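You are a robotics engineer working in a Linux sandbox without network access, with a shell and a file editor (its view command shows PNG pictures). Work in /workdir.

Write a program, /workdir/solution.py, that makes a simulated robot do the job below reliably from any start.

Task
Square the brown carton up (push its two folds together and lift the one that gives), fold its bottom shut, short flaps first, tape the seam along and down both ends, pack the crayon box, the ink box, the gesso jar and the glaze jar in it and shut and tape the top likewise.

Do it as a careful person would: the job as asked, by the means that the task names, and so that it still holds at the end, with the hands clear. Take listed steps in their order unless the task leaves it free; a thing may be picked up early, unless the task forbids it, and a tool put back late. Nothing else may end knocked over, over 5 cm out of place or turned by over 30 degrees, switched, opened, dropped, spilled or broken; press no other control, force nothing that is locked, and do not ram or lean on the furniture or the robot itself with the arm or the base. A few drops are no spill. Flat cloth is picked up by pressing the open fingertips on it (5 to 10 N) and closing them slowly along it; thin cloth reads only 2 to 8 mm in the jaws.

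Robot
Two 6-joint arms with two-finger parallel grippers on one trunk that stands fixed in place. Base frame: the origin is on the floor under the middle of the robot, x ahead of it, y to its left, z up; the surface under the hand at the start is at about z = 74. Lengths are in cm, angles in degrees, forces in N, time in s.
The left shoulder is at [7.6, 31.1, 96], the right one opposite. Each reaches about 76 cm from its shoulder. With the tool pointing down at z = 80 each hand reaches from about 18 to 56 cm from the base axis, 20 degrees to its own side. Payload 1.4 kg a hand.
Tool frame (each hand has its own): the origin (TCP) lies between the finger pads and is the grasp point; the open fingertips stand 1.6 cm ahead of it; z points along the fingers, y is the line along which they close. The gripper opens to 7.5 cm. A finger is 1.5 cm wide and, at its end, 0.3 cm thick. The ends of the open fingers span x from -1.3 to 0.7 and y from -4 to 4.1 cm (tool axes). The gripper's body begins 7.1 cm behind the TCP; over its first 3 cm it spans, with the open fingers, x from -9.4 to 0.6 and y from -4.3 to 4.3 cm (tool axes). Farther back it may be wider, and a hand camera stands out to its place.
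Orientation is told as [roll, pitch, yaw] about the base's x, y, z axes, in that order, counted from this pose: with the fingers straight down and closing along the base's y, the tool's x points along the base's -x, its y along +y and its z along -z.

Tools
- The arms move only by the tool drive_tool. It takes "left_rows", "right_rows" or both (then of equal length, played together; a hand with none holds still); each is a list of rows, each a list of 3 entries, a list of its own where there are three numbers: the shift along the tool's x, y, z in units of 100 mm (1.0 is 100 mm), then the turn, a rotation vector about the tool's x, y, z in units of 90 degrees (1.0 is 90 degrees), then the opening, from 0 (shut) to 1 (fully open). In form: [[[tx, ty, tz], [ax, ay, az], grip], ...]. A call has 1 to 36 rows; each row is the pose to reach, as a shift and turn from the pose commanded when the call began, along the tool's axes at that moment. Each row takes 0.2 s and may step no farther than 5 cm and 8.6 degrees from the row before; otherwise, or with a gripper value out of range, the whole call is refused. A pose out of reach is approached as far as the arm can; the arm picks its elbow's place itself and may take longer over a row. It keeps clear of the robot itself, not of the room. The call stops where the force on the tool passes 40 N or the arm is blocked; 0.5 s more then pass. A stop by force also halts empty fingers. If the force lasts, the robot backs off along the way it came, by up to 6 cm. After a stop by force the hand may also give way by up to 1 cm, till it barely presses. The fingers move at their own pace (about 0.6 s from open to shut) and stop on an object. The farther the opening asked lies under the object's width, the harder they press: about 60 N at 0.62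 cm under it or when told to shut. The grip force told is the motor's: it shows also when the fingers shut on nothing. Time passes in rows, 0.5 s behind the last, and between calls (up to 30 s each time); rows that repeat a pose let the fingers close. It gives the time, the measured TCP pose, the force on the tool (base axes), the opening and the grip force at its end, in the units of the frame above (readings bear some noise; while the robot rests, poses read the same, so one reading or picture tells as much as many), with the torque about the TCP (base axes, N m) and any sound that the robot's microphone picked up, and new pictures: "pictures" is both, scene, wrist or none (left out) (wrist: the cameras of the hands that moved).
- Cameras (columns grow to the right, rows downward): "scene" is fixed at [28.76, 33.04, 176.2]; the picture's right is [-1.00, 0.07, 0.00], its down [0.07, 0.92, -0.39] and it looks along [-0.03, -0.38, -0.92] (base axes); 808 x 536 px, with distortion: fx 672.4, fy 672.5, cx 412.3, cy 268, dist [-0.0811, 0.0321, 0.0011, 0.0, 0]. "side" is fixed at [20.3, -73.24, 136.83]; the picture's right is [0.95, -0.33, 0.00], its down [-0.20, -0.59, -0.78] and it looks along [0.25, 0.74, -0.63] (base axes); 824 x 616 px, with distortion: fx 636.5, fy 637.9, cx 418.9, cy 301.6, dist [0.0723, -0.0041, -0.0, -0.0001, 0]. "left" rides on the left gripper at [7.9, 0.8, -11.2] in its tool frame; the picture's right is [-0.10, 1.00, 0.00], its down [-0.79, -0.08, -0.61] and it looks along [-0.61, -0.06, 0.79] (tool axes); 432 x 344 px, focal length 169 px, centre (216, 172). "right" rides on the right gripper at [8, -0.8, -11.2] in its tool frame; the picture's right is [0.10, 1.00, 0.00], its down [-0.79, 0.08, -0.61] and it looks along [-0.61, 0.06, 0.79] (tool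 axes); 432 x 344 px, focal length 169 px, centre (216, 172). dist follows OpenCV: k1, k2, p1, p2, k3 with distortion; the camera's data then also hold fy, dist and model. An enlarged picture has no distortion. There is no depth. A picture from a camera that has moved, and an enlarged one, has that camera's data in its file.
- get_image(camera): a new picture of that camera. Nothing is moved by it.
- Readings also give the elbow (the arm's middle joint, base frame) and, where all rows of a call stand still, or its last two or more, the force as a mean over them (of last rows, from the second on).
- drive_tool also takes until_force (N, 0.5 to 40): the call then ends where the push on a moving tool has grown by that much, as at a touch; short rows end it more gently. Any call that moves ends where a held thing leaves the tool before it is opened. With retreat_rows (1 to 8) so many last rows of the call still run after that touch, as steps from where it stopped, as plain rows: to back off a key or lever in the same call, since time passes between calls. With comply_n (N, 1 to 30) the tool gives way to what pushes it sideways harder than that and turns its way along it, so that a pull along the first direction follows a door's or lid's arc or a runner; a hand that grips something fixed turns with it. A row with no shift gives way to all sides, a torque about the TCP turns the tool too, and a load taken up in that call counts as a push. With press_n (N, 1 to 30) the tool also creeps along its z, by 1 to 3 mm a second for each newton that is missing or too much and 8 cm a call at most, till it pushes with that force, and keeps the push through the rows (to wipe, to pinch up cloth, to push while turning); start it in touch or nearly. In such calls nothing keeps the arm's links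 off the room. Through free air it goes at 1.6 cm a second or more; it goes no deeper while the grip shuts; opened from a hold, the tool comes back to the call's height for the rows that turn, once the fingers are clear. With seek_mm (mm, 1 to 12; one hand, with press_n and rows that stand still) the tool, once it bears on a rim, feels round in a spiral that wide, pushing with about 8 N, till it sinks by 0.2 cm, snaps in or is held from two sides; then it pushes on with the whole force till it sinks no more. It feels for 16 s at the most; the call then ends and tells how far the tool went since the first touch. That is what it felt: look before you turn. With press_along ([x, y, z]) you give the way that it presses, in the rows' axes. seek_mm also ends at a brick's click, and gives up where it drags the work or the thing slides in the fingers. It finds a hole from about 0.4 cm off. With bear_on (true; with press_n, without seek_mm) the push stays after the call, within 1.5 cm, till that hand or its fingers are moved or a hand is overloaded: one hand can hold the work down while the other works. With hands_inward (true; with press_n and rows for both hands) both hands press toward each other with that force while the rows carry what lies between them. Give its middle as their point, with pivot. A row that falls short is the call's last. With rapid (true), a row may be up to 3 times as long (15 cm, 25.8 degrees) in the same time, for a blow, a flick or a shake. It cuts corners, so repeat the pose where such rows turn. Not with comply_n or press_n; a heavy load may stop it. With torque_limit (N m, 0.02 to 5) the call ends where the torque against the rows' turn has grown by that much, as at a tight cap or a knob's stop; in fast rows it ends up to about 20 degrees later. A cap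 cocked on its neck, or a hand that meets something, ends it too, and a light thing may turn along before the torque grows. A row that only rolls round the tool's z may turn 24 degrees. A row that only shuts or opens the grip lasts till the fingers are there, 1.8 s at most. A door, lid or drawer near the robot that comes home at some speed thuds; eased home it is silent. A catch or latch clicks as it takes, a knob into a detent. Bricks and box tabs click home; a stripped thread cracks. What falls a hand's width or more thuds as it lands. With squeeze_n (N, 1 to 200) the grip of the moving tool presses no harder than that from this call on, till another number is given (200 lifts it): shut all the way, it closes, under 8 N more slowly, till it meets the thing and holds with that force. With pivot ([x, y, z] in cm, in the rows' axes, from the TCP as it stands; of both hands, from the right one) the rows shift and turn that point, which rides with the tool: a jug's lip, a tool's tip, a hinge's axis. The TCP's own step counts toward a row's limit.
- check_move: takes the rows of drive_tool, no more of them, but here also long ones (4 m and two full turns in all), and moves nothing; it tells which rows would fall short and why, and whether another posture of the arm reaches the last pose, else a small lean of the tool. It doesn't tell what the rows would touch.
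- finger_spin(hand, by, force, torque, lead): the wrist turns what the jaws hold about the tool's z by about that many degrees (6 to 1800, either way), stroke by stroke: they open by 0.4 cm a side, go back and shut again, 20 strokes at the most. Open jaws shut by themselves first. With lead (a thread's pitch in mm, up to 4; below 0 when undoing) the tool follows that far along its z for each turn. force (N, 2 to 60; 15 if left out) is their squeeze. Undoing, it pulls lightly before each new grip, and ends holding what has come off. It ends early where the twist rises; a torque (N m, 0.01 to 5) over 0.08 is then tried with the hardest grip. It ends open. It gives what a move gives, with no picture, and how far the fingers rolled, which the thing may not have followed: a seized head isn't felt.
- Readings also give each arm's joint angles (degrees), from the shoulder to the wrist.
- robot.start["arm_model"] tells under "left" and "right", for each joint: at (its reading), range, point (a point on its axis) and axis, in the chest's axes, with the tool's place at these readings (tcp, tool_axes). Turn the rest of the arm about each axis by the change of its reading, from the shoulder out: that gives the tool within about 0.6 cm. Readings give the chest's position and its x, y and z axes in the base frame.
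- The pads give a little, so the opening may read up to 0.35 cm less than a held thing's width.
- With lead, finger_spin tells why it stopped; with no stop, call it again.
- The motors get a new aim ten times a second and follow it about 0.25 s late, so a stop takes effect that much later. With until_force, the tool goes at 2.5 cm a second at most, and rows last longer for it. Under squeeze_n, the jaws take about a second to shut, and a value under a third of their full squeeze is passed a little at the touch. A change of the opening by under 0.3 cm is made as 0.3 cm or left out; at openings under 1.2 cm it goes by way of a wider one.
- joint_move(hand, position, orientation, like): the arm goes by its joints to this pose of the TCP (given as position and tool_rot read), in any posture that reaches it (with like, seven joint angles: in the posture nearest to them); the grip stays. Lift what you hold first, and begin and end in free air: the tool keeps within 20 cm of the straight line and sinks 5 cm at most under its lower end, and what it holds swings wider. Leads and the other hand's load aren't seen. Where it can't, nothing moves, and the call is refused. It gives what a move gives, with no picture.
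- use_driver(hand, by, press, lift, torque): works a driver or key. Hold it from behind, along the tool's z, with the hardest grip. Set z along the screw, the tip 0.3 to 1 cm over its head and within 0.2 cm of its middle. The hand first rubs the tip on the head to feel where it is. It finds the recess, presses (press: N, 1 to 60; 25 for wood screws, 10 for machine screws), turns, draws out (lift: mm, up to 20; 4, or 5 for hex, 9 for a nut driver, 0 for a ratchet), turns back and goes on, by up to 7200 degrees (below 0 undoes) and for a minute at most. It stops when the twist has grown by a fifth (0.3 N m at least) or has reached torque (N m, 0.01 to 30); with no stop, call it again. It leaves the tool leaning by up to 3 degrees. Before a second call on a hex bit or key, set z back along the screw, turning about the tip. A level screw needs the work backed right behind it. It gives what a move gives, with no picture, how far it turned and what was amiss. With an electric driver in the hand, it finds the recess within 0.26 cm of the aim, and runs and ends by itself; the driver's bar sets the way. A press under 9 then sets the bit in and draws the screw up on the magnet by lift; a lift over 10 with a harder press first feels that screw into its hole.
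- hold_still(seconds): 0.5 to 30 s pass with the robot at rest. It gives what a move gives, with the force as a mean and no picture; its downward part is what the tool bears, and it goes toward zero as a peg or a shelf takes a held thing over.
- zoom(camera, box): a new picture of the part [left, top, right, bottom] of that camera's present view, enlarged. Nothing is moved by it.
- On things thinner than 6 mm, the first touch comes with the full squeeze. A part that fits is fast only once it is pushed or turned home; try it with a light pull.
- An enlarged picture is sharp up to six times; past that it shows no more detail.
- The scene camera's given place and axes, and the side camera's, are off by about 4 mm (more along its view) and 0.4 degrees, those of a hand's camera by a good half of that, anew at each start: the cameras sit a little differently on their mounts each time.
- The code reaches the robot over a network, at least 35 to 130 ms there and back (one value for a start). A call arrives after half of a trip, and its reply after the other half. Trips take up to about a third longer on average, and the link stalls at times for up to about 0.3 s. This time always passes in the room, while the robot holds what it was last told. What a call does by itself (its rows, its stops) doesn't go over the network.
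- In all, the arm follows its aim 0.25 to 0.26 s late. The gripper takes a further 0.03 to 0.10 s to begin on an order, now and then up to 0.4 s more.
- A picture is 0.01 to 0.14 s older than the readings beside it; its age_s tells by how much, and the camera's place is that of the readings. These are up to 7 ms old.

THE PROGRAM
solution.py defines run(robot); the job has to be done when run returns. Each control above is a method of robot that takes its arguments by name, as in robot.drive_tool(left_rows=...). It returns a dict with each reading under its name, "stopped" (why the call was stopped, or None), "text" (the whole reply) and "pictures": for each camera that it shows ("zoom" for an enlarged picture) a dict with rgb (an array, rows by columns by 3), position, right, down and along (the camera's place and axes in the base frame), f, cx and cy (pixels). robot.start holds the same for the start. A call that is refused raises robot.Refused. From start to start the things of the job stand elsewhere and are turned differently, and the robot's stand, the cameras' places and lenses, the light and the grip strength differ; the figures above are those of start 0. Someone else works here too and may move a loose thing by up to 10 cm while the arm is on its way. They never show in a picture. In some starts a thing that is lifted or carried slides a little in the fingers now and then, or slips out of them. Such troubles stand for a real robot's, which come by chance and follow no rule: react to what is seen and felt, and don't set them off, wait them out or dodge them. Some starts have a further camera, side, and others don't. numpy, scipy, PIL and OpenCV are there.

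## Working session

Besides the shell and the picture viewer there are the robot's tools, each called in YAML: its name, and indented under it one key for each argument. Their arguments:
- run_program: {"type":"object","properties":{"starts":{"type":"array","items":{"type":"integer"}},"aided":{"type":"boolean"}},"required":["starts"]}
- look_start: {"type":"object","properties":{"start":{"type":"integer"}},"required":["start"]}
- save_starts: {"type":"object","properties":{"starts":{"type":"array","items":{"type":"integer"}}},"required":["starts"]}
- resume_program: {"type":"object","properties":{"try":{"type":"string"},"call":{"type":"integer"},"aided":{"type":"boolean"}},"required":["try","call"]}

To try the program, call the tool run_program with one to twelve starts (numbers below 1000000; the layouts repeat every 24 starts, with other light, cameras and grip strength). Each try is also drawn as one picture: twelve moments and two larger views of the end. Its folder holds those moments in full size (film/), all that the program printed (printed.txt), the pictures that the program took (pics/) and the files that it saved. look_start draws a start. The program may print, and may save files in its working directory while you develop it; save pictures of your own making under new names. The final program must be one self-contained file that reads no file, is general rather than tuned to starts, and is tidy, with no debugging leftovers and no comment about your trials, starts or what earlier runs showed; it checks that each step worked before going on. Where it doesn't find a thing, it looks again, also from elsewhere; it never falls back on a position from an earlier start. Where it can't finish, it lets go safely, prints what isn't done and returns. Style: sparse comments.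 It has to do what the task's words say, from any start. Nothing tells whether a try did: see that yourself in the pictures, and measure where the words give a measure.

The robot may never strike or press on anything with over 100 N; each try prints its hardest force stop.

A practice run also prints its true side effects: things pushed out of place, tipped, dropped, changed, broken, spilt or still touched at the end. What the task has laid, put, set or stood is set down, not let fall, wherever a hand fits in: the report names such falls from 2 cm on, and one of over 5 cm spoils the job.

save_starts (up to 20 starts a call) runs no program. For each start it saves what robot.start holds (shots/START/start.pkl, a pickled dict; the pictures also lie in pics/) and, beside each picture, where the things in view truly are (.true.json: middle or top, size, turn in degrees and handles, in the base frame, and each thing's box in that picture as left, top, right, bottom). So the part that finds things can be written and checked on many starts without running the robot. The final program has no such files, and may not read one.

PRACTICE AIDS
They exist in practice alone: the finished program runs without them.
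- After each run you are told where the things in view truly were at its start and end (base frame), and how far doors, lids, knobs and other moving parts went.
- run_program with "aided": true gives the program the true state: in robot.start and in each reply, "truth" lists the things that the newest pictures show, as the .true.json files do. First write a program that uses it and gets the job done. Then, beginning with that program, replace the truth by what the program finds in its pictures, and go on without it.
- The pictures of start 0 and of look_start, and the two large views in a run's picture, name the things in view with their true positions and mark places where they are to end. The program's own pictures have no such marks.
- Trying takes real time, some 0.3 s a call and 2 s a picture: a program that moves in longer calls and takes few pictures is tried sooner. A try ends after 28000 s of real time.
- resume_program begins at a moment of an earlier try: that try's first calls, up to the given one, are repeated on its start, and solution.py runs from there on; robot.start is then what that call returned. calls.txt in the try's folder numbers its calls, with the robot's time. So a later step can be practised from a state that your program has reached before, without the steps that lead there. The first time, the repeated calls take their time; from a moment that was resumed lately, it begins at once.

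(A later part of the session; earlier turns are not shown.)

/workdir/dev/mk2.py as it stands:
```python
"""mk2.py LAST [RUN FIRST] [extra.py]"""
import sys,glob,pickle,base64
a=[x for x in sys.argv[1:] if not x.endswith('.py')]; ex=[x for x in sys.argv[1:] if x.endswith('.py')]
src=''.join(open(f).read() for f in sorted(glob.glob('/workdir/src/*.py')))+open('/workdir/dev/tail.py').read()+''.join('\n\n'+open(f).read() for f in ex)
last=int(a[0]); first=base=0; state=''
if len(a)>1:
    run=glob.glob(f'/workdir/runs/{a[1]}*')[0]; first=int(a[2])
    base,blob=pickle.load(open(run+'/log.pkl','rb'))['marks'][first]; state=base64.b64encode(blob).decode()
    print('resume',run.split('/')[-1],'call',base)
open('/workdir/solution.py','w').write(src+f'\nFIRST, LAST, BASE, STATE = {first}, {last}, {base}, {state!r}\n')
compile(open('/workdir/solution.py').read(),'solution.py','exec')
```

```bash
cd /workdir; cat src/i_tape.py src/j_pack.py src/k_job.py
```

```text
# ---------------------------------------------------------------- taping

# The hand on the gun's handle: grips to turn it on the table, and the grip to work with.
TURNING = [tool(HANDLE + [along, 0, -0.5], pitch=pitch) for along, pitch in ((3.5, 20), (3.5, 28), (2, 35), (0, 40))]
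WORKING = pose(HANDLE + [3.5, 0, -0.7], axes([sin(25), 0, -cos(25)], EX))
# Where the roller's middle runs, from the middle of the seam, and how hard it has to press for the tape to stick.
END, TOP, LOW, PRESS = LENGTH / 2 + BOARD + ROLLER_RADIUS, BOARD + ROLLER_RADIUS, -7.0, 5.0
HEEL = TIP + 0.6 * EX


class Taper(Handler):
    gun_home = None

    def gun_way(self, goal):
        """The gun is drawn back before it turns, and turned before it is pushed home."""
        A, B = (self.gun.frame(x) @ self.held['right'][1] for x in (None, goal))
        late = 2.0 if B[0, 3] < A[0, 3] else 0.5
        return [pose(blend(A, B, s)[:3, 3], blend(A, B, s ** late)[:3, :3]) for s in np.linspace(0, 1, 7)]

    def slide_gun(self, pick_goal):
        """Turns the gun on the table, for the wrist cannot take the working grip the way it lies."""
        rig, gun = self.rig, self.gun
        room = lambda grip: min(self.grip_room('right', gun, grip, [self.board()], x) for x in (gun.x, self.gun_home))
        self.grasp('right', gun, lambda: choose(TURNING, room, 1, 'take the tape gun'))
        if self.gun_home is None:
            self.gun_home = gun.x.copy()
        goal = pick_goal()
        way = self.gun_way(goal)
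        rig.glide(*[{'right': moved(T, 0.2 * EZ)} for T in way], {'right': way[-1]}, cm=1, deg=4)
        gun.x = goal.copy()
        self.let_go('right', self.opening(gun))
        rig.glide({'right': moved(way[-1], 3 * EZ)}, {'right': backed(way[-1])}, cm=1.5)

    def gun_dock(self):
        gun, turning = self.held['right']
        beyond_mat = Block(np.eye(4), [0, -150, 0], [150, self.right - 6, self.table + 2])
        others = [self.board(), beyond_mat, Block(self.carton.frame(), [-9, -12, -20], [9, 12, 20])] + [thing.shape() for thing in self.loose]
        pivot = at(gun.frame(self.gun_home), turning[:3, 3])

        def dock(dx, dy, yaw):
            return np.array([*(pivot + [dx, dy, 0] - rot(EZ, yaw) @ turning[:3, 3])[:2], yaw, self.table])

        def room(x):
            swept = np.vstack([carried(T @ inv(turning), gun.balls) for T in self.gun_way(x)[2:]])
            return min(*(self.grip_room('right', gun, grip, others, x) for grip in (turning, WORKING)),
                       at(gun.frame(x), HANDLE)[0] - self.front - 2, *(block.gap(swept) - 0.5 for block in others))

        docks = [dock(dx, dy, yaw) for dx in (-4, -7, -2, -10, 0, -13, -16) for dy in (0, 2, -1.5, 4) for yaw in (36, 30, 42, 24, 50)]
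        return choose(docks, room, 1.2, 'turn the tape gun')

    def take_gun(self):
        if self.gun_home is None or self.grip_room('right', self.gun, WORKING, self.neighbours(self.gun)) < 0:
            self.slide_gun(self.gun_dock)
        self.grasp('right', self.gun, lambda: WORKING)
        self.lift('right')

    def gauge_gun(self):
        """Measures how the gun sits in the hand, as the cameras see it."""
        T, (gun, grip) = self.rig.tcp('right'), self.held['right']
        place = lambda x: T @ nudge([0, 0, 0, 0, x[6], 0]) @ inv(grip) @ nudge(x[:6])
        build = lambda x: Shape([(solid, place(x)) for solid in gun.solids], self.carton.parts())
        views = self.look(place(np.zeros(7))[:3, 3], 20)
        slips = [[along, 0, down, 0, 0, 0, turn] for along in (0, 1, -1) for down in (0, -0.8, -1.6, -2.4) for turn in (0, -5, 5)]
        x = max(slips, key=lambda x: build(np.array(x, float)).score(views, 0.5)[0])
        x = refine(build, x, views, [1, 1, 1, 3, 3, 3, 4])
        note('gauge', x, np.array(build(x).quality(views)), len(views))
        if build(x).quality(views)[0] < FOUND or norm(at(inv(place(x)), T[:3, 3]) - grip[:3, 3]) > 1.4:
            raise Trouble('the tape gun does not sit well in the hand')
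        self.hold('right', gun, inv(place(x)) @ T)

    def roller(self, rim, grip, y, z, lean, force=(0, 0)):
        """The right hand with the roller at y, z from the middle of the seam, the handle leaning the way of the tape."""
        T = rim @ pose([0, y, z], rot(EX, -lean) @ axes(-EX, -EZ)) @ pose(-ROLLER) @ grip
        return self.push('right', T, rim[:3, 1:3] @ force, at(inv(grip), ROLLER))

    def astride(self, rim, z, force=0.0):
        """The open left hand on both long flaps."""
        return self.push('left', rim @ tool([0, 5 + 0.4 * max(z - 7, 0), z], -90, 55, point=HEEL), -force * EZ, HEEL)

    def aside(self, rim, z, force=0.0):
        """The shut left hand on the carton's far left corner, out of the gun's way."""
        return self.push('left', rim @ tool([6.5, 8, z], -140, 50, twist=-30, point=HEEL), -force * EZ, HEEL)

    def taping_room(self, spot):
        rim, left, blocks = self.carton.rim(spot), self.rig.arm['left'], self.neighbours(self.carton, self.gun)
        lefts = [self.aside(rim, 0), self.aside(rim, 3), self.aside(rim, 0, 22), self.astride(rim, 11), self.astride(rim, 0, 18)]
        stations = [(-END - 5, LOW, 0), (-END, LOW, 0, (PRESS, 0)), (-END - 2.5, 4, 0),
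                    (END + 1.6, TOP, 55), (END + 1.6, -2, 55), (END + 10, LOW, 5)]
        rights = [self.roller(rim, WORKING, *station) for station in stations]
        holder = left.balls(left.joints(lefts[0]))
        return min(self.merit('left', lefts, blocks), self.merit('right', rights, [], 0.3, holder + [0, 0, 0, 3]),
                   self.merit('right', rights, blocks, 0.3, holder, carried(inv(WORKING), self.gun.balls)))

    def taping_spot(self, tilt):
        """Where the carton can be taped, and drawn to by its far flap."""
        blocks = self.neighbours(self.carton)
        pinches = lambda spot: [self.flap_pinch(self.carton.rim(spot), FAR, tilt, 42, out) for out in (0, 6)]
        room = lambda spot: min(self.taping_room(spot), self.merit('left', pinches(spot), blocks))
        return choose(self.spots(False, *TAPING), room, 1, 'tape the carton')

    def tape(self):
        """Runs tape up the right end, along the seam and down the left end, while the left hand holds the carton down."""
        rig, carton = self.rig, self.carton
        roller = lambda *where: {'right': self.roller(carton.rim(), self.held['right'][1], *where)}
        astride = lambda *where: {'left': self.astride(carton.rim(), *where)}
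        aside = lambda *where: {'left': self.aside(carton.rim(), *where)}
        roller_is = lambda: at(inv(carton.rim()) @ rig.tcp('right') @ inv(self.held['right'][1]), ROLLER)[1:]

        def bear_down(hand, force):
            rig.glide(hand(3), cm=1.5)
            rig.glide(hand(2, 3), hand(BOARD, force), cm=0.7, rest=1)
            note('hold', at(inv(carton.rim()) @ rig.tcp('left'), HEEL))
            if abs(at(inv(carton.rim()) @ rig.tcp('left'), HEEL)[2]) > 1:
                raise Trouble('the left hand does not bear on the flaps')

        def set_roller(y, z, lean, force):
            rig.glide(roller(y, z, lean), roller(y, z, lean, force), cm=0.5, deg=2, rest=2)
            note('set', roller_is(), rig.heard)
            if norm(roller_is() - (y, z)) > 2.2:
                raise Trouble('the roller does not bear on the carton')
            return roller_is()

        def roll(*stations):
            rig.glide(*[roller(*station) for station in stations], cm=0.6, deg=2.5, rest=1)
            note('rolled', roller_is(), rig.heard)
            self.check_hold('right')
            if 'rip' not in rig.heard:
                raise Trouble('the tape does not stick')

        low = -5.2 if self.taped else LOW
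        self.make_room(self.taping_room, TAPING, -1)
        self.take_gun()
        rig.grip['left'] = 1.0
        self.hover(carton, lambda: {**astride(11), **roller(-END - 5, low, 0)})
        self.gauge_gun()
        rig.glide(astride(7), cm=1.5)
        bear_down(astride, 18)
        try:
            rig.glide(roller(-END - 1.5, low, 0), cm=1.5)
            y = set_roller(-END, low, 0, (PRESS, 0))[0]
            roll((y, low, 0, (PRESS, 0)), (y, -0.7, 0, (PRESS, 0)))
            rig.glide(roller(y, 0, 0, (1.5, 0)), roller(y, TOP + 0.3, 0), roller(-LENGTH / 2 + 1, TOP + 0.6, 0), cm=0.6, deg=2)
            z = set_roller(-LENGTH / 2 + 1, TOP, 0, (0, -1.5 * PRESS))[1]
            roll((-LENGTH / 2 + 1, z, 0, (0, -1.5 * PRESS)), (-3, z, 0, (0.5, -1.5 * PRESS)))
            rig.glide(astride(BOARD), astride(3), cm=1.5)
            rig.grip['left'] = 0.0
            bear_down(aside, 22)
            roll((4, z, 30, (0.5, -1.3 * PRESS)), (LENGTH / 2 - 1, z, 55, (0.5, -PRESS)))
            rig.glide(roller(LENGTH / 2, z, 55, (0.5, -1)), roller(END + 1.6, z, 55), roller(END + 1.6, -2, 55), cm=0.6, deg=2, rest=2)
            y = set_roller(END, -2, 55, (-PRESS, -0.5))[0]
            roll((y, -2, 55, (-PRESS, -0.5)), (y, low, 55, (-PRESS, -0.5)))
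            for out in range(0, 13, 2):
                rig.glide(roller(END + out, low, max(55 - 5 * out, 0)), cm=0.7, deg=3)
                if 'snap' in rig.heard:
                    break
            note('cut', out, rig.heard)
            carton.x[5:] = 90
        finally:
            self.leave_carton(roller_is()[0])
        self.set_down('right')

    def seam_taped(self):
        """Whether the flaps lie flat, and no stretch of the seam or of its ends is seen to be bare."""
        carton = self.carton
        views = self.inspect()
        carton.scan(views, LONG, (90, 58, 50, 42, 34))
        if carton.x[5 + FAR] < 90:
            carton.x[[5 + flap for flap in SHORT]] = 70
            return False
        carton.x[5:] = 90
        right_end = at(carton.rim(), -END * EY)
        self.watch('right', right_end, carton.x[2] - 135, (45, 55, 35), 45)
        views = views + [self.rig.view('right', right_end, 15)]
        stretches = [((0, y, BOARD), EZ) for y in np.linspace(-9.5, 9.5, 7)]
        stretches += [((0, end * (LENGTH / 2 + BOARD), z), end * EY) for end in (1, -1) for z in (-1.2, -3)]
        seen = np.full(len(stretches), np.nan)
        for view in views:
            rim, redness = carton.rim(carton.fit([view], 1.4, 0)[0]), np.log(cv2.blur(view.rgb, (5, 5)) + 5.0) @ [1, 0, -1]
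            for i, (p, normal) in enumerate(stretches):
                P = at(rim, [p + off * normal + np.outer([-4.2, -1.1, 1.1, 4.2], EX) for off in (0, 0.4, -0.4)])
                if unit(view.eye - P[0, 1]) @ rim[:3, :3] @ normal > 0.25 and view.sample(view.unhidden(), P).min() > 0.9:
                    # Tape is redder than the card on both sides of it.
                    card, tape, more_tape, more_card = view.sample(redness, P).T
                    seen[i] = np.fmax(seen[i], np.minimum(tape - card, more_tape - more_card).max())
        note('tape', seen)
        return not (seen < 0.12).any()

    def leave_carton(self, y):
        """Takes the gun off whichever face it is on, so far that the tape is cut, and lifts the left hand."""
        rig, rim = self.rig, self.carton.rim()
        T = rig.tcp('right')
        away = moved(T, rim[:3, 1] * np.sign(y) * 2 * (abs(y) > LENGTH / 2))
        rig.glide({'right': T}, {'right': away}, cm=1)
        rig.glide({'left': rig.tcp('left')}, {'left': moved(rig.tcp('left'), 4 * EZ)}, cm=1.5)
        self.park('left')
        roller_z = at(inv(rim) @ T @ inv(self.held['right'][1]), ROLLER)[2]
        rig.glide({'right': moved(away, (4 - roller_z) * EZ)}, {'right': self.roller(rim, self.held['right'][1], 0, 10, 10)}, cm=2)


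# ---------------------------------------------------------------- packing

# The middle of what the pads hold a low thing by.
PAD = np.array([-0.3, 0, 0.6])
# For each thing its end of the carton, its row and the pitches of the hand that suit. The hand is nearly as long
# as the opening, so its pitch decides how far from the end the fingers come down.
SLOTS = {'crayon box': (1, 3.0, (25, 35, 15, 42)), 'ink box': (1, -2.8, (25, 35, 15, 42)),
         'gesso jar': (-1, 3.0, (18, 24, 12)), 'glaze jar': (-1, -3.0, (35, 39, 30))}
ENTRY = HEIGHT + FLAP + 1.7


def from_middle(pitch):
    return 1.45 + 0.15 * pitch


def grip_on(thing, heading, pitch, ahead=0.0, roll=0.0, skew=0.0):
    return level(ZERO, heading) @ tool([ahead, 0, max(1.85, thing.top - 1.1)], skew, pitch, roll, point=PAD)


def headings(thing):
    return (0, 180) if thing.spin else range(0, 360, 20)


class Packer(Taper):
    def slot(self, thing, pitch, up, row_share=1.0, back=0.0, x=None):
        """The right hand with the thing at a height over its place in the carton."""
        end, row, _ = SLOTS[thing.name]
        floor = Thing.frame(self.carton, x) @ pose(2 * BOARD * EZ)
        place = level([row * row_share, end * (from_middle(pitch) - back), up], 90 * end)
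        # The hand leans off the wall; less in the near row, or the wrist's motor would land on the far flap.
        return floor @ place @ grip_on(thing, 0, pitch, roll=(-11 if row > 0 else 3) * end * row_share)

    def packing_room(self, spot):
        x = np.r_[spot, self.table]
        slots = [self.slot(thing, SLOTS[thing.name][2][0], *where, x=x) for thing in self.loose for where in ((0, 1), (ENTRY, 0))]
        return self.merit('right', slots, [self.board()])

    def packing_spots(self):
        """Places where the right hand reaches into the carton and, if it can be, the left one its flaps."""
        def room(spot):
            rim = Thing.frame(self.carton, np.r_[spot, self.table]) @ pose((HEIGHT + BOARD) * EZ)
            return min(self.packing_room(spot), max(0.5, min(self.flap_tilt(rim, flap, [])[0] for flap in LONG)))
        return self.ranked(room, *PACKING)

    def packing_grip(self, thing, blocks, x=None):
        """The room that the best grip to pack a thing with leaves, and that grip's heading and pitch."""
        ahead = lambda pitch: (from_middle(pitch) + thing.length / 2 + 0.7 - LENGTH / 2) * (thing.length > 6)
        options = [(heading, pitch, ahead(pitch)) for pitch in SLOTS[thing.name][2] for heading in headings(thing)]
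        return best(options, lambda option: self.grip_room('right', thing, grip_on(thing, *option), blocks, x), 1.5)

    def bring_nearer(self, thing):
        """The left hand moves a thing to where the right one can take it."""
        blocks = self.neighbours(thing)
        reaches = [(0, 0, 0)] + bool(thing.spin) * list(product((0, -3), (0, 14, -14), (0, 25, -25)))
        options = [(heading, pitch, *reach) for reach in reaches for pitch in (20, 35, 5, 48) for heading in headings(thing)]
        pick = lambda: choose(options, lambda option: self.grip_room('left', thing, grip_on(thing, *option), blocks), 1, f'take the {thing.name}')
        self.grasp('left', thing, lambda: grip_on(thing, *pick()))
        # The jaws have turned the thing square to themselves.
        heading, pitch, ahead, roll, skew = pick()
        grip = grip_on(thing, heading, pitch, ahead, roll)
        thing.x[2] += skew
        self.hold('left', thing, grip)
        self.lift('left')

        def room(x):
            free = min(block.gap(carried(thing.frame(x), thing.balls)) for block in blocks) - 1
            free = min(free, self.grip_room('left', thing, grip, blocks, x)) if free > 0 else free - 2
            return min(free, self.packing_grip(thing, blocks, x)[0]) if free > 0 else free - 2

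        places = sorted(product(self.front + np.arange(2, 26, 3), np.arange(-6, 26, 3)), key=lambda p: norm(np.subtract(p, (40, 4))))
        turns = [yaw - heading for yaw in ((30, -120, 10, -100, 50, -140) if thing.spin else (-40, -80, 0))]
        self.set_down('left', choose([np.array([*p, turn, self.table]) for p in places for turn in turns], room, 1.2, f'move the {thing.name}'))

    def pack(self, thing):
        rig, carton = self.rig, self.carton
        plan = lambda: self.packing_grip(thing, self.neighbours(thing))
        self.make_room(self.packing_room, PACKING, -0.5)
        self.see(thing)
        for _ in range(2):
            if plan()[0] < 0.6:
                self.bring_nearer(thing)

        def pick_grip():
            room, option = plan()
            if room < -0.3:
                raise Trouble(f'the {thing.name} is out of reach')
            return grip_on(thing, *option)

        self.grasp('right', thing, pick_grip)
        pitch = plan()[1][1]
        slot = lambda *where: {'right': self.slot(thing, pitch, *where)}
        self.lift('right')
        self.hover(carton, lambda: slot(ENTRY, 0, 1.5))
        self.check_hold('right')
        way = [(ENTRY, 0, 1.5), (ENTRY - 2.5, 0, 1.5), (ENTRY - 4, 0), (ENTRY - 8, 0.2), (8, 0.4), (4.5, 1), (2, 1), (0.2, 1)]
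        done = 1
        try:
            for done in range(2, len(way) + 1):
                rig.glide(slot(*way[done - 2]), slot(*way[done - 1]), cm=0.8, deg=3, rest=1)
                lag = rig.tcp('right')[2, 3] - rig.aim('right')[2, 3]
                note('down', way[done - 1], at(inv(rig.aim('right')) @ rig.tcp('right'), PAD) - PAD, lag, rig.width('right'))
                if lag > 1.3:
                    break
            if way[done - 1][0] + lag > 4.8:
                raise Trouble(f'the {thing.name} does not go into the carton')
            self.check_hold('right')
            self.let_go('right', (thing.width + 1.1) / SPAN)
        finally:
            rig.glide(*[slot(*where) for where in way[:done][::-1]], cm=1.3)
        if self.inside(thing):
            self.loose.remove(thing)
        else:
            thing.x[:2] = carton.x[:2]
            self.find_fallen(thing)


# ---------------------------------------------------------------- the job

class Job(Packer):
    def insist(self, act):
        """Repeats an action that does no harm when done again, until it runs through."""
        for _ in range(2):
            try:
                return act()
            except Trouble as trouble:
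                print(f'Once more: {trouble}.')
                self.withdraw()
        return act()

    def achieve(self, act, done, tries=4):
        """Repeats an action until a look shows that it has worked."""
        for _ in range(tries):
            try:
                act()
            except Trouble as trouble:
                print(f'Trying again: {trouble}.')
                self.insist(self.recover)
            if self.insist(done):
                return
        raise Trouble('it did not work in several tries')

    def square_up(self):
        def done():
            self.inspect(corner=True)
            return abs(self.carton.x[4] - 90) < 8
        self.achieve(self.square, done)

    def straighten(self):
        def done():
            self.inspect()
            return abs(self.carton.x[2]) < 15
        self.achieve(lambda: self.turn(self.spots(self.carton.lying), False), done)

    def tip(self, spots=None):
        carton, before = self.carton, deepcopy(self.carton)

        def act():
            if abs(carton.x[2]) > 15:
                self.straighten()
            before.x = carton.x.copy()
            self.turn(spots() if spots else self.spots(not carton.lying), True)

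        def done():
            views = self.look_round(carton.shape().middle, 30)
            for guess in (carton, before):
                guess.x = guess.fit(views, 11, 60)[0]
            note('tip', carton.shape().explains(views), before.shape().explains(views))
            if before.shape().explains(views) > carton.shape().explains(views):
                carton.x, carton.lying, carton.lower = before.x.copy(), before.lying, before.lower
            self.see(carton, 2, views)
            return carton.lying != before.lying
        self.achieve(act, done)

    def stand_up(self):
        self.tip(self.packing_spots)

    def short_flaps(self):
        def done():
            self.inspect(SHORT)
            return min(self.carton.x[5 + flap] for flap in SHORT) > 50
        self.achieve(self.fold_short_flaps, done)

    def near_flap(self):
        def done():
            self.inspect(LONG)
            return self.carton.x[5 + NEAR] > 33
        self.achieve(lambda: self.fold_long_flap(NEAR), done)

    def far_flap(self):
        def done():
            self.inspect(LONG)
            return self.carton.x[5 + FAR] > 33
        self.achieve(lambda: self.fold_long_flap(FAR, self.taping_spot), done)

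    def seal(self):
        self.achieve(self.tape, self.seam_taped, 8)
        self.taped = True

    def pack_next(self):
        count = len(self.loose)
        self.achieve(lambda: self.pack(self.loose[0]), lambda: len(self.loose) < count, 8)

    def return_gun(self):
        def done():
            self.see(self.gun)
            shift, turn = apart(self.gun.frame(), self.gun.frame(self.gun_home))
            return shift < 2 and turn < 10
        self.achieve(lambda: self.slide_gun(lambda: self.gun_home), done)
        self.park(*SIGN)

    def give_up(self):
        for tidy in (self.recover, self.return_gun if self.gun_home is not None else lambda: self.park(*SIGN)):
            try:
                tidy()
            except Trouble as trouble:
                print(f'While letting go: {trouble}.')


STEPS = [('find the things', Job.survey), ('square the carton up', Job.square_up), ('turn its bottom up', Job.tip),
         ('fold the short bottom flaps', Job.short_flaps), ('fold the near bottom flap', Job.near_flap), ('fold the far bottom flap', Job.far_flap),
         ('tape the bottom', Job.seal), ('set the carton straight', Job.straighten), ('lay it on its side', Job.tip), ('stand it up', Job.stand_up),
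         *[(f'pack the {name}', Job.pack_next) for name in SLOTS],
         ('fold the short top flaps', Job.short_flaps), ('fold the near top flap', Job.near_flap), ('fold the far top flap', Job.far_flap),
         ('tape the top', Job.seal), ('put the tape gun back', Job.return_gun)]


def run(robot):
    job = Job(robot)
    for count, (_, step) in enumerate(STEPS):
        try:
            step(job)
        except Trouble as trouble:
            print(f'Giving up: {trouble}. Not done: {", ".join(what for what, _ in STEPS[count:])}.')
            return job.give_up()
    print('The carton is packed and taped.')
```

```bash
cd /workdir; cat dev/tail.py; cat dev/dryall.sh; cat dev/key.sh; ls runs | tail -30; (time dev/dryall.sh 18) 2>&1 | tail -40
```

```text
# ================= development harness =================
import pickle, base64, zlib, time as _time, traceback
np.set_printoptions(suppress=True, precision=2, linewidth=200, legacy='1.25')


class Recorder:
    def __init__(self, robot, base):
        self.robot, self.count, self.Refused, self.start = robot, base, robot.Refused, robot.start
        self.truth, self.log, self.views, self.marks, self.notes = {}, [], [], {}, []
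        self.time = 0
        self.take(robot.start, 'start', {})

    def take(self, r, name, kw):
        for t in r.get('truth', []):
            self.truth[t['name'].replace('brown carton ', '')] = dict(t, call=self.count)
        self.time = r.get('time', self.time)
        self.log.append(dict({k: v for k, v in r.items() if k not in ('pictures', 'truth')}, call=self.count, name=name))

    def __getattr__(self, name):
        def call(**kw):
            r = getattr(self.robot, name)(**kw)
            self.count += 1
            self.take(r, name, kw)
            if r.get('stopped'):
                say('STOP', r['stopped'][:140])
            if 'thud' in str(r.get('heard', '')):
                say('THUD', name)
            return r
        return call


def keep(view, tag, extra=None):
    pic = {k: v for k, v in view.picture.items() if k != 'rgb'}
    REC.views.append(dict(pic=pic, png=cv2.imencode('.jpg', view.rgb, [1, 97])[1].tobytes(), T=view.T, robot=view.robot, tag=tag, call=REC.count, truth=dict(REC.truth), extra=extra))


def say(*a):
    REC.notes.append(' '.join(map(str, [f'#{REC.count} t{REC.time:.0f}', *[('%.2f' % x if isinstance(x, float) else x) for x in a]])))


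def freeze(o, memo):
    if isinstance(o, Recorder): return ('$robot',)
    if isinstance(o, View): return ('$view', {k: v for k, v in o.picture.items() if k != 'rgb'}, o.rgb.shape)
    if isinstance(o, (Bench, Rig, Arm, Thing)):
        if id(o) in memo: return ('$ref', memo[id(o)])
        memo[id(o)] = len(memo)
        return ('$obj', type(o).__name__, memo[id(o)], {k: freeze(v, memo) for k, v in o.__dict__.items() if k not in ('solids', 'play')})
    if isinstance(o, dict): return {k: freeze(v, memo) for k, v in o.items() if k not in ('pictures', 'truth')}
    if isinstance(o, list) or isinstance(o, tuple) and any(isinstance(v, Thing) for v in o): return [freeze(v, memo) for v in o]
    return o


def thaw(o, memo, fresh):
    if isinstance(o, tuple) and o and isinstance(o[0], str) and o[0][0] == '$':
        if o[0] == '$robot': return REC
        if o[0] == '$view': return View(dict(o[1], rgb=np.zeros(o[2], np.uint8)))
        if o[0] == '$ref': return memo[o[1]]
        cls = Job if o[1] == 'Job' else type(fresh[o[3]['name']]) if 'name' in o[3] else globals()[o[1]]
        obj = memo[o[2]] = cls.__new__(cls)
        if 'name' in o[3]: obj.__dict__.update(fresh[o[3]['name']].__dict__)
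        obj.__dict__.update({k: thaw(v, memo, fresh) for k, v in o[3].items() if not ('name' in o[3] and k in ('steps',))})
        return obj
    if isinstance(o, dict): return {k: thaw(v, memo, fresh) for k, v in o.items()}
    if isinstance(o, list): return [thaw(v, memo, fresh) for v in o]
    return o


def true_state(thing):
    T = REC.truth
    if thing.name == 'carton':
        out = []
        if 'left wall' in T and 'right wall' in T:
            a, b = (np.array(T[n]['centre']) for n in ('left wall', 'right wall'))
            out += ['true', (a + b) / 2, 'axis', np.array(T['left wall']['axis']), 'age', REC.count - min(T['left wall']['call'], T['right wall']['call'])]
        if 'left wall' in T: out += ['corner', T['left wall']['now']]
        if 'brown carton' in T: out += ['yaw', T['brown carton']['yaw'], 'tilt', T['brown carton']['tilt']]
        out += [{n.replace(' flap', ''): int(t['now']) for n, t in T.items() if 'flap' in n and abs(t['now']) > 3}]
        return out
    t = T.get({'tape gun': 'red tape gun'}.get(thing.name, thing.name))
    if not t: return []
    if thing.name == 'tape gun': return ['handle', at(thing.frame(), HANDLE)[:2], 'true', np.array(t['handles'][0]), t['yaw'], t.get('tilt')]
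    return ['true', np.array(t['centre']), t['yaw'], t.get('tilt')]


def instrument():
    fit, see, view, inspect = Thing.fit, Bench.see, Rig.view, Bench.inspect

    def fit2(self, *a, **k):
        x, q = fit(self, *a, **k); self.last_quality = q
        if q < FOUND: say('  poor fit', self.name, x, q)
        return x, q

    def see2(self, thing, *a, **k):
        views = see(self, thing, *a, **k)
        say('  see', thing.name, thing.x, 'q', float(thing.last_quality), len(views), *true_state(thing))
        REC.marks.setdefault('seen', []).append((REC.count, thing.name, thing.x.copy(), getattr(thing, 'lying', None), np.array(getattr(thing, 'lower', 0)), [v.call for v in views if hasattr(v, 'call')]))
        return views

    def view2(self, camera, *a, **k):
        v = view(self, camera, *a, **k); v.call = REC.count
        if REC.keeping: keep(v, camera)
        return v
    Thing.fit, Bench.see, Rig.view = fit2, see2, view2
    globals()['note'] = lambda *a: say('   .', *[{k: np.round(v, 2) for k, v in x.items()} if isinstance(x, dict) else x for x in a])
    globals()['print'] = lambda *a: say('PRINT', *a)


def run(robot):
    global REC
    import builtins
    REC = Recorder(robot, BASE)
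    instrument()
    if STATE:
        fresh = [Carton(), tape_gun(), Leaflet(), *[w[0] for w in goods()]]
        job = thaw(pickle.loads(zlib.decompress(base64.b64decode(STATE))), {}, {t.name: t for t in fresh})
        job.__dict__.setdefault('held', {}); job.rig.__dict__.setdefault('aims', {}); job.rig.__dict__.setdefault('weight', dict.fromkeys(SIGN, (ZERO, ZERO)))
    else:
        job = Job(REC)
    t0 = _time.time()
    try:
        for k in range(FIRST, min(LAST + 1, len(STEPS))):
            REC.marks[k] = (REC.count, zlib.compress(pickle.dumps(freeze(job, {}))))
            REC.keeping = k > 0
            say('==', k, STEPS[k][0])
            STEPS[k][1](job)
            if k == 0: say('table', job.table, 'front', job.front, 'leaflet', job.leaflet.x, *[(t.name[:4], t.x[:3].round(1).tolist()) for t in [job.carton, job.gun] + job.loose])
        REC.marks[k + 1] = (REC.count, zlib.compress(pickle.dumps(freeze(job, {}))))
        if 'extra' in globals(): extra(job)
        builtins.print('ok', REC.count, int(REC.time), int(_time.time() - t0))
    except Exception as e:
        say(traceback.format_exc()[-900:]); builtins.print('FAILED', k, repr(e))
    finally:
        pickle.dump(dict(log=REC.log, views=REC.views, marks=REC.marks), open('log.pkl', 'wb'))
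        open('notes.txt', 'w').write('\n'.join(REC.notes) + '\n')
#!/bin/bash
# dryall.sh LAST layouts...
L=$1; shift; ks=${@:-$(seq 0 23)}
export OMP_NUM_THREADS=1 OPENBLAS_NUM_THREADS=1
echo $ks | tr ' ' '\n' | xargs -P 2 -I{} sh -c "python3 /workdir/dev/dry.py $L {} > /workdir/tmp/dry_{}.txt 2>&1"
for k in $ks; do cat /workdir/tmp/dry_$k.txt; done | sed "s/'//g; s/<lambda>, //; s/, glide\]/]/; s/\.0,/,/g; s/    stage/   /"
#!/bin/bash
# key.sh RUN pattern
for f in /workdir/runs/$1*/notes.txt; do echo "== $(echo $f | sed 's#.*_start##; s#/.*##')"; grep -E "${2:-PRINT|STOP|THUD}" $f | sed 's/axis \[[^]]*\] //; s/  */ /g; s/ t[0-9]* / /; s/ bottom/B/g; s/ top/T/g; s/'"'"'//g; s/PRINT Trying again: /!/; s/; the commanded.*//' | cut -c1-${W:-150}; done
055_start29
056_start36
056_start37
056_start38
056_start39
056_start40
056_start41
056_start43
056_start44
056_start45
056_start46
056_start47
056_start66
057_start49
057_start50
057_start51
057_start52
057_start53
057_start54
057_start55
057_start57
057_start58
057_start59
057_start72
057_start80
058_start72
059_start72
060_start72
061_start72
062_start80
    6 turn the tape gun 0.3 [46, -37, 30, 74]
10 calls 335 time 835 cpu 12 [[42,-12,0],[42,-16,45],[44,-18,20],[42,-14,45]] l:cra l:ink l:ges
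    1 tape -0.4 [square]
    6 turn the tape gun 0.2 [50, -36, 36, 74]
11 calls 322 time 806 cpu 10 [[42,-14,0],[42,-16,45],[42,-20,10],[42,-16,45]] l:cra l:ink
    1 gess 0.2 [square]
12 calls 309 time 780 cpu 10 [[43,-16,0],[41,-16,45],[40,-22,10],[41,-16,45]] l:ink
13 calls 309 time 782 cpu 11 [[41,-12,0],[41,-16,45],[43,-19,20],[41,-14,45]] l:ink
    1 cray 0.3 [square]
14 calls 322 time 807 cpu 12 [[45,-12,0],[45,-16,45],[44,-19,20],[45,-14,45]] l:cra l:ink
15 calls 309 time 773 cpu 12 [[41,-12,0],[41,-16,45],[45,-18,20],[40,-14,45]] l:ink
    1 gess -0.3 [square]
    11 margin r 3.6 [[16, 33, 66, 84, 55, -95.0], [hover, travel, travel]]
16 calls 335 time 835 cpu 11 [[41,-12,0],[41,-16,45],[43,-19,15],[41,-14,45]] l:cra l:ink l:ges
    1 cray 0.2 [square]
17 calls 309 time 778 cpu 9 [[41,-13,0],[41,-16,45],[42,-20,15],[41,-16,45]] l:gla
    1 cray -0.2 [square]
    1 ink  -1.0 [square]
    1 tape 0.0 [square]
18 calls 322 time 808 cpu 13 [[47,-12,0],[45,-16,45],[44,-18,20],[47,-12,50]] l:cra l:ink
    1 gess -0.4 [square]
    1 tape 0.1 [square]
    6 end 0.1 
19 calls 296 time 750 cpu 9 [[41,-19,0],[41,-20,50],[41,-22,10],[41,-16,45]]
    1 tape -0.6 [square]
    6 end 0.1 
20 calls 322 time 801 cpu 11 [[41,-12,0],[41,-16,45],[44,-19,15],[41,-16,45]] l:cra l:ink
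21 calls 322 time 802 cpu 12 [[46,-18,0],[45,-18,45],[45,-24,10],[46,-16,45]] l:cra l:ink
    1 take the folds 0.1 [-4, 22, 35]
    1 gess -0.0 [square]
    6 end 0.1 
22 calls 335 time 837 cpu 12 [[41,-12,0],[41,-16,45],[44,-18,20],[41,-14,45]] l:cra l:ink l:gla
    1 gess -0.1 [square]
    1 tape -0.4 [square]
23 calls 309 time 777 cpu 10 [[42,-13,0],[42,-16,45],[42,-20,10],[42,-16,45]] l:ink
    1 gess -0.3 [square]

real	2m20.488s
user	4m34.375s
sys	0m1.541s
```

```bash
cd /workdir; python3 dev/mk2.py 18
```

```text
(no output)
```

run_program:
  starts: [60,61,62,63,64,65,67,68,69,70,71,90]
  aided: true

```text
start 60: the program ran to its end; ended at 1227 s after 507 calls; force stops 0; side effects: none; picture: runs/063_start60/film.png
truly, at the start (base frame, cm): brown carton middle [41.3, -13.8, 74.2], turned -82.0 degrees; crayon box middle [43.4, 8.1, 75.2], turned -59.0 degrees; brown carton inside top [36.8, -14.4, 82.3], turned -82.0 degrees; ink box middle [61.2, 9.3, 75.8], turned -15.0 degrees; gesso jar middle [31.4, 2.0, 76.0], turned -92.0 degrees; glaze jar middle [33.1, 11.9, 76.0], turned -20.0 degrees; brown carton left bottom flap middle [32.2, -12.0, 74.8], turned to 0.0 degrees (shut 90.0, open 0.0); brown carton front bottom flap middle [32.2, -15.0, 74.2], turned to 0.0 degrees (shut 90.0, open 0.0); brown carton left wall middle [40.9, -10.8, 74.8], turned to 2.0 degrees (shut 90.0, open 0.0); brown carton back bottom flap middle [34.3, -30.9, 75.1], turned to 0.0 degrees (shut 90.0, open 0.0); brown carton right bottom flap middle [35.1, -33.8, 74.5], turned to -0.0 degrees (shut 90.0, open 0.0); brown carton back wall middle [43.4, -29.7, 75.1], turned to 178.0 degrees (shut 90.0, open 0.0); brown carton left top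 flap middle [49.5, -9.7, 74.8], turned to 0.0 degrees (shut 90.0, open 0.0); brown carton right wall middle [43.8, -32.7, 74.5], turned to 2.0 degrees (shut 90.0, open 0.0); brown carton front top flap middle [50.3, -12.6, 74.2], turned to 0.0 degrees (shut 90.0, open 0.0); brown carton back top flap middle [52.4, -28.5, 75.1], turned to 0.0 degrees (shut 90.0, open 0.0)
truly, at the end (base frame, cm): brown carton middle [47.1, -11.0, 79.2], turned -46.0 degrees; crayon box middle [40.1, -11.3, 75.9], turned -49.0 degrees; brown carton inside top [41.2, -16.7, 74.8], turned -46.0 degrees; ink box middle [35.2, -14.8, 76.5], turned 133.0 degrees; gesso jar middle [46.2, -16.9, 76.7], turned -173.0 degrees; glaze jar middle [43.5, -23.3, 76.7], turned -107.0 degrees; easel top rail middle [45.0, -64.5, 74.7], turned 0.0 degrees; easel mast middle [45.4, -70.0, 74.6], turned -90.0 degrees; easel upright middle [45.5, -75.0, 74.7], turned -90.0 degrees; red tape gun middle [51.3, -52.1, 76.9], turned -6.0 degrees; ledge peg middle [32.5, -84.0, 75.8], turned -90.0 degrees; brown carton back wall middle [35.4, -22.4, 79.2], turned to 90.1 degrees (shut 90.0, open 0.0); easel upright middle [45.5, -80.0, 74.7], turned -90.0 degrees; brown carton back top flap middle [38.3, -19.6, 84.3], turned to 90.1 degrees (shut 90.0, open 0.0); ledge peg middle [32.5, -88.5, 75.8], turned -90.0 degrees; brown carton right top flap middle [46.2, -21.8, 83.9], turned to 89.9 degrees (shut 90.0, open 0.0)
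truly, parts that move: brown carton left bottom flap turns from 90 (shut) to 0 (open) degrees: 0 at the start, 0 to 116.3 on the way, 89.7 at the end; brown carton front bottom flap turns from 90 (shut) to 0 (open) degrees: 0 at the start, -1.4 to 90.3 on the way, 90 at the end; brown carton left wall turns from 90 (shut) to 0 (open) degrees: 2 at the start, 2 to 135 on the way, 89.9 at the end; brown carton back bottom flap turns from 90 (shut) to 0 (open) degrees: 0 at the start, -1.5 to 90.3 on the way, 90 at the end; brown carton right bottom flap turns from 90 (shut) to 0 (open) degrees: -0 at the start, -0 to 118 on the way, 89.7 at the end; brown carton back wall turns from 90 (shut) to 0 (open) degrees: 178 at the start, 45 to 178 on the way, 90.1 at the end; brown carton left top flap turns from 90 (shut) to 0 (open) degrees: 0 at the start, -1.5 to 116.3 on the way, 89.9 at the end; brown carton right wall turns from 90 (shut) to 0 (open) degrees: 2 at the start, 2 to 135 on the way, 89.9 at the end
ok 507 1226 2309

start 61: the program ran to its end; ended at 1224 s after 504 calls; force stops 0; side effects: none; picture: runs/063_start61/film.png
truly, at the start (base frame, cm): brown carton middle [44.0, -8.5, 74.2], turned -90.0 degrees; crayon box middle [45.9, 9.9, 75.2], turned -130.0 degrees; brown carton inside top [39.5, -8.5, 82.3], turned -90.0 degrees; ink box middle [58.0, 14.1, 75.8], turned 30.0 degrees; gesso jar middle [28.5, 10.2, 76.0], turned 116.0 degrees; glaze jar middle [32.9, 18.5, 76.0], turned -66.0 degrees; brown carton front bottom flap middle [34.9, -8.5, 74.2], turned to 0.0 degrees (shut 90.0, open 0.0); brown carton left bottom flap middle [35.3, -5.5, 74.8], turned to 0.0 degrees (shut 90.0, open 0.0); brown carton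 back bottom flap middle [34.9, -24.5, 75.1], turned to 0.0 degrees (shut 90.0, open 0.0); brown carton right bottom flap middle [35.2, -27.5, 74.5], turned to -0.0 degrees (shut 90.0, open 0.0); brown carton left wall middle [44.0, -5.5, 74.8], turned to 2.0 degrees (shut 90.0, open 0.0); brown carton back wall middle [44.0, -24.5, 75.1], turned to 178.0 degrees (shut 90.0, open 0.0); brown carton right wall middle [44.0, -27.5, 74.5], turned to 2.0 degrees (shut 90.0, open 0.0); brown carton left top flap middle [52.7, -5.5, 74.8], turned to 0.0 degrees (shut 90.0, open 0.0); brown carton front top flap middle [53.1, -8.5, 74.2], turned to 0.0 degrees (shut 90.0, open 0.0); brown carton back top flap middle [53.1, -24.5, 75.1], turned to 0.0 degrees (shut 90.0, open 0.0)
truly, at the end (base frame, cm): brown carton middle [47.2, -9.9, 79.2], turned -45.0 degrees; crayon box middle [40.2, -10.0, 75.9], turned -49.0 degrees; brown carton inside top [41.4, -15.7, 74.8], turned -45.0 degrees; ink box middle [35.3, -13.6, 76.5], turned 137.0 degrees; gesso jar middle [46.4, -15.9, 76.7], turned 15.0 degrees; glaze jar middle [43.8, -22.1, 76.7], turned -152.0 degrees; easel top rail middle [45.0, -59.5, 74.7], turned 0.0 degrees; easel mast middle [45.4, -65.0, 74.6], turned -90.0 degrees; ledge peg middle [32.5, -79.0, 75.8], turned -90.0 degrees; red tape gun middle [46.0, -46.0, 76.9], turned -1.0 degrees; easel upright middle [45.5, -70.0, 74.7], turned -90.0 degrees; ledge peg middle [32.5, -83.5, 75.8], turned -90.0 degrees; easel upright middle [45.5, -75.0, 74.7], turned -90.0 degrees; brown carton back wall middle [35.6, -21.5, 79.2], turned to 90.1 degrees (shut 90.0, open 0.0); brown carton back top flap middle [38.5, -18.6, 84.3], turned to 90.1 degrees (shut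 90.0, open 0.0); brass rail nut middle [32.5, -89.0, 74.7], turned 180.0 degrees
truly, parts that move: brown carton front bottom flap turns from 90 (shut) to 0 (open) degrees: 0 at the start, -0.8 to 90.3 on the way, 90 at the end; brown carton left bottom flap turns from 90 (shut) to 0 (open) degrees: 0 at the start, 0 to 117.5 on the way, 89.7 at the end; brown carton back bottom flap turns from 90 (shut) to 0 (open) degrees: 0 at the start, -1.1 to 90.3 on the way, 90 at the end; brown carton right bottom flap turns from 90 (shut) to 0 (open) degrees: -0 at the start, -0 to 121.4 on the way, 89.7 at the end; brown carton left wall turns from 90 (shut) to 0 (open) degrees: 2 at the start, 2 to 135 on the way, 89.9 at the end; brown carton back wall turns from 90 (shut) to 0 (open) degrees: 178 at the start, 45 to 178 on the way, 90.1 at the end; brown carton right wall turns from 90 (shut) to 0 (open) degrees: 2 at the start, 2 to 135 on the way, 89.9 at the end; brown carton left top flap turns from 90 (shut) to 0 (open) degrees: 0 at the start, -1.5 to 114.2 on the way, 89.9 at the end
ok 504 1223 2479

start 62: the program ran to its end; ended at 1252 s after 537 calls; force stops 0; side effects: none; picture: runs/063_start62/film.png
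truly, at the start (base frame, cm): crayon box middle [54.1, 18.7, 75.2], turned -1.0 degrees; brown carton inside top [42.0, -2.6, 82.3], turned -89.0 degrees; ink box middle [66.9, 16.0, 75.8], turned -75.0 degrees; gesso jar middle [41.5, 14.7, 76.0], turned 11.0 degrees; glaze jar middle [42.2, 22.5, 76.0], turned -73.0 degrees; brown carton front bottom flap middle [37.3, -2.7, 74.2], turned to 0.0 degrees (shut 90.0, open 0.0); brown carton left bottom flap middle [37.6, 0.4, 74.8], turned to 0.0 degrees (shut 90.0, open 0.0); brown carton back bottom flap middle [37.7, -18.7, 75.1], turned to 0.0 degrees (shut 90.0, open 0.0); brown carton right bottom flap middle [38.2, -21.7, 74.5], turned to -0.0 degrees (shut 90.0, open 0.0); brown carton left wall middle [46.4, 0.6, 74.8], turned to 2.0 degrees (shut 90.0, open 0.0); brown carton back wall middle [46.8, -18.4, 75.1], turned to 178.0 degrees (shut 90.0, open 0.0); brown carton right wall middle [46.9, -21.5, 74.5], turned to 2.0 degrees (shut 90.0, open 0.0); brown carton left top flap middle [55.1, 0.8, 74.8], turned to 0.0 degrees (shut 90.0, open 0.0); brown carton front top flap middle [55.6, -2.2, 74.2], turned to 0.0 degrees (shut 90.0, open 0.0); brown carton back top flap middle [56.0, -18.2, 75.1], turned to 0.0 degrees (shut 90.0, open 0.0); brown carton right top flap middle [55.7, -21.2, 74.5], turned to -0.0 degrees (shut 90.0, open 0.0)
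truly, at the end (base frame, cm): brown carton middle [51.7, -11.1, 79.2], turned -46.0 degrees; crayon box middle [44.9, -11.0, 75.9], turned 130.0 degrees; brown carton inside top [45.8, -16.8, 74.8], turned -46.0 degrees; ink box middle [40.1, -14.7, 76.5], turned 135.0 degrees; gesso jar middle [51.7, -17.7, 76.7], turned -70.0 degrees; glaze jar middle [48.7, -24.1, 76.7], turned 180.0 degrees; ledge peg middle [42.5, -74.0, 75.8], turned -90.0 degrees; ledge peg middle [42.5, -78.5, 75.8], turned -90.0 degrees; easel top rail middle [55.1, -54.6, 74.7], turned 1.0 degrees; easel mast middle [55.4, -60.0, 74.6], turned -90.0 degrees; easel upright middle [55.5, -65.0, 74.7], turned -90.0 degrees; brown carton back wall middle [40.0, -22.5, 79.2], turned to 90.2 degrees (shut 90.0, open 0.0); easel upright middle [55.5, -70.0, 74.7], turned -90.0 degrees; brown carton back top flap middle [42.9, -19.6, 84.3], turned to 90.1 degrees (shut 90.0, open 0.0)
truly, parts that move: brown carton front bottom flap turns from 90 (shut) to 0 (open) degrees: 0 at the start, -0.7 to 90.3 on the way, 90 at the end; brown carton left bottom flap turns from 90 (shut) to 0 (open) degrees: 0 at the start, 0 to 123.8 on the way, 89.7 at the end; brown carton back bottom flap turns from 90 (shut) to 0 (open) degrees: 0 at the start, 0 to 90.3 on the way, 90 at the end; brown carton right bottom flap turns from 90 (shut) to 0 (open) degrees: -0 at the start, -0 to 118.7 on the way, 89.7 at the end; brown carton left wall turns from 90 (shut) to 0 (open) degrees: 2 at the start, 2 to 135 on the way, 89.8 at the end; brown carton back wall turns from 90 (shut) to 0 (open) degrees: 178 at the start, 45 to 178 on the way, 90.2 at the end; brown carton right wall turns from 90 (shut) to 0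 (open) degrees: 2 at the start, 2 to 135 on the way, 89.8 at the end; brown carton left top flap turns from 90 (shut) to 0 (open) degrees: 0 at the start, -1.6 to 115.7 on the way, 90 at the end
ok 537 1252 2410

start 63: the program ran to its end; ended at 1219 s after 515 calls; force stops 0; side effects: none; picture: runs/063_start63/film.png
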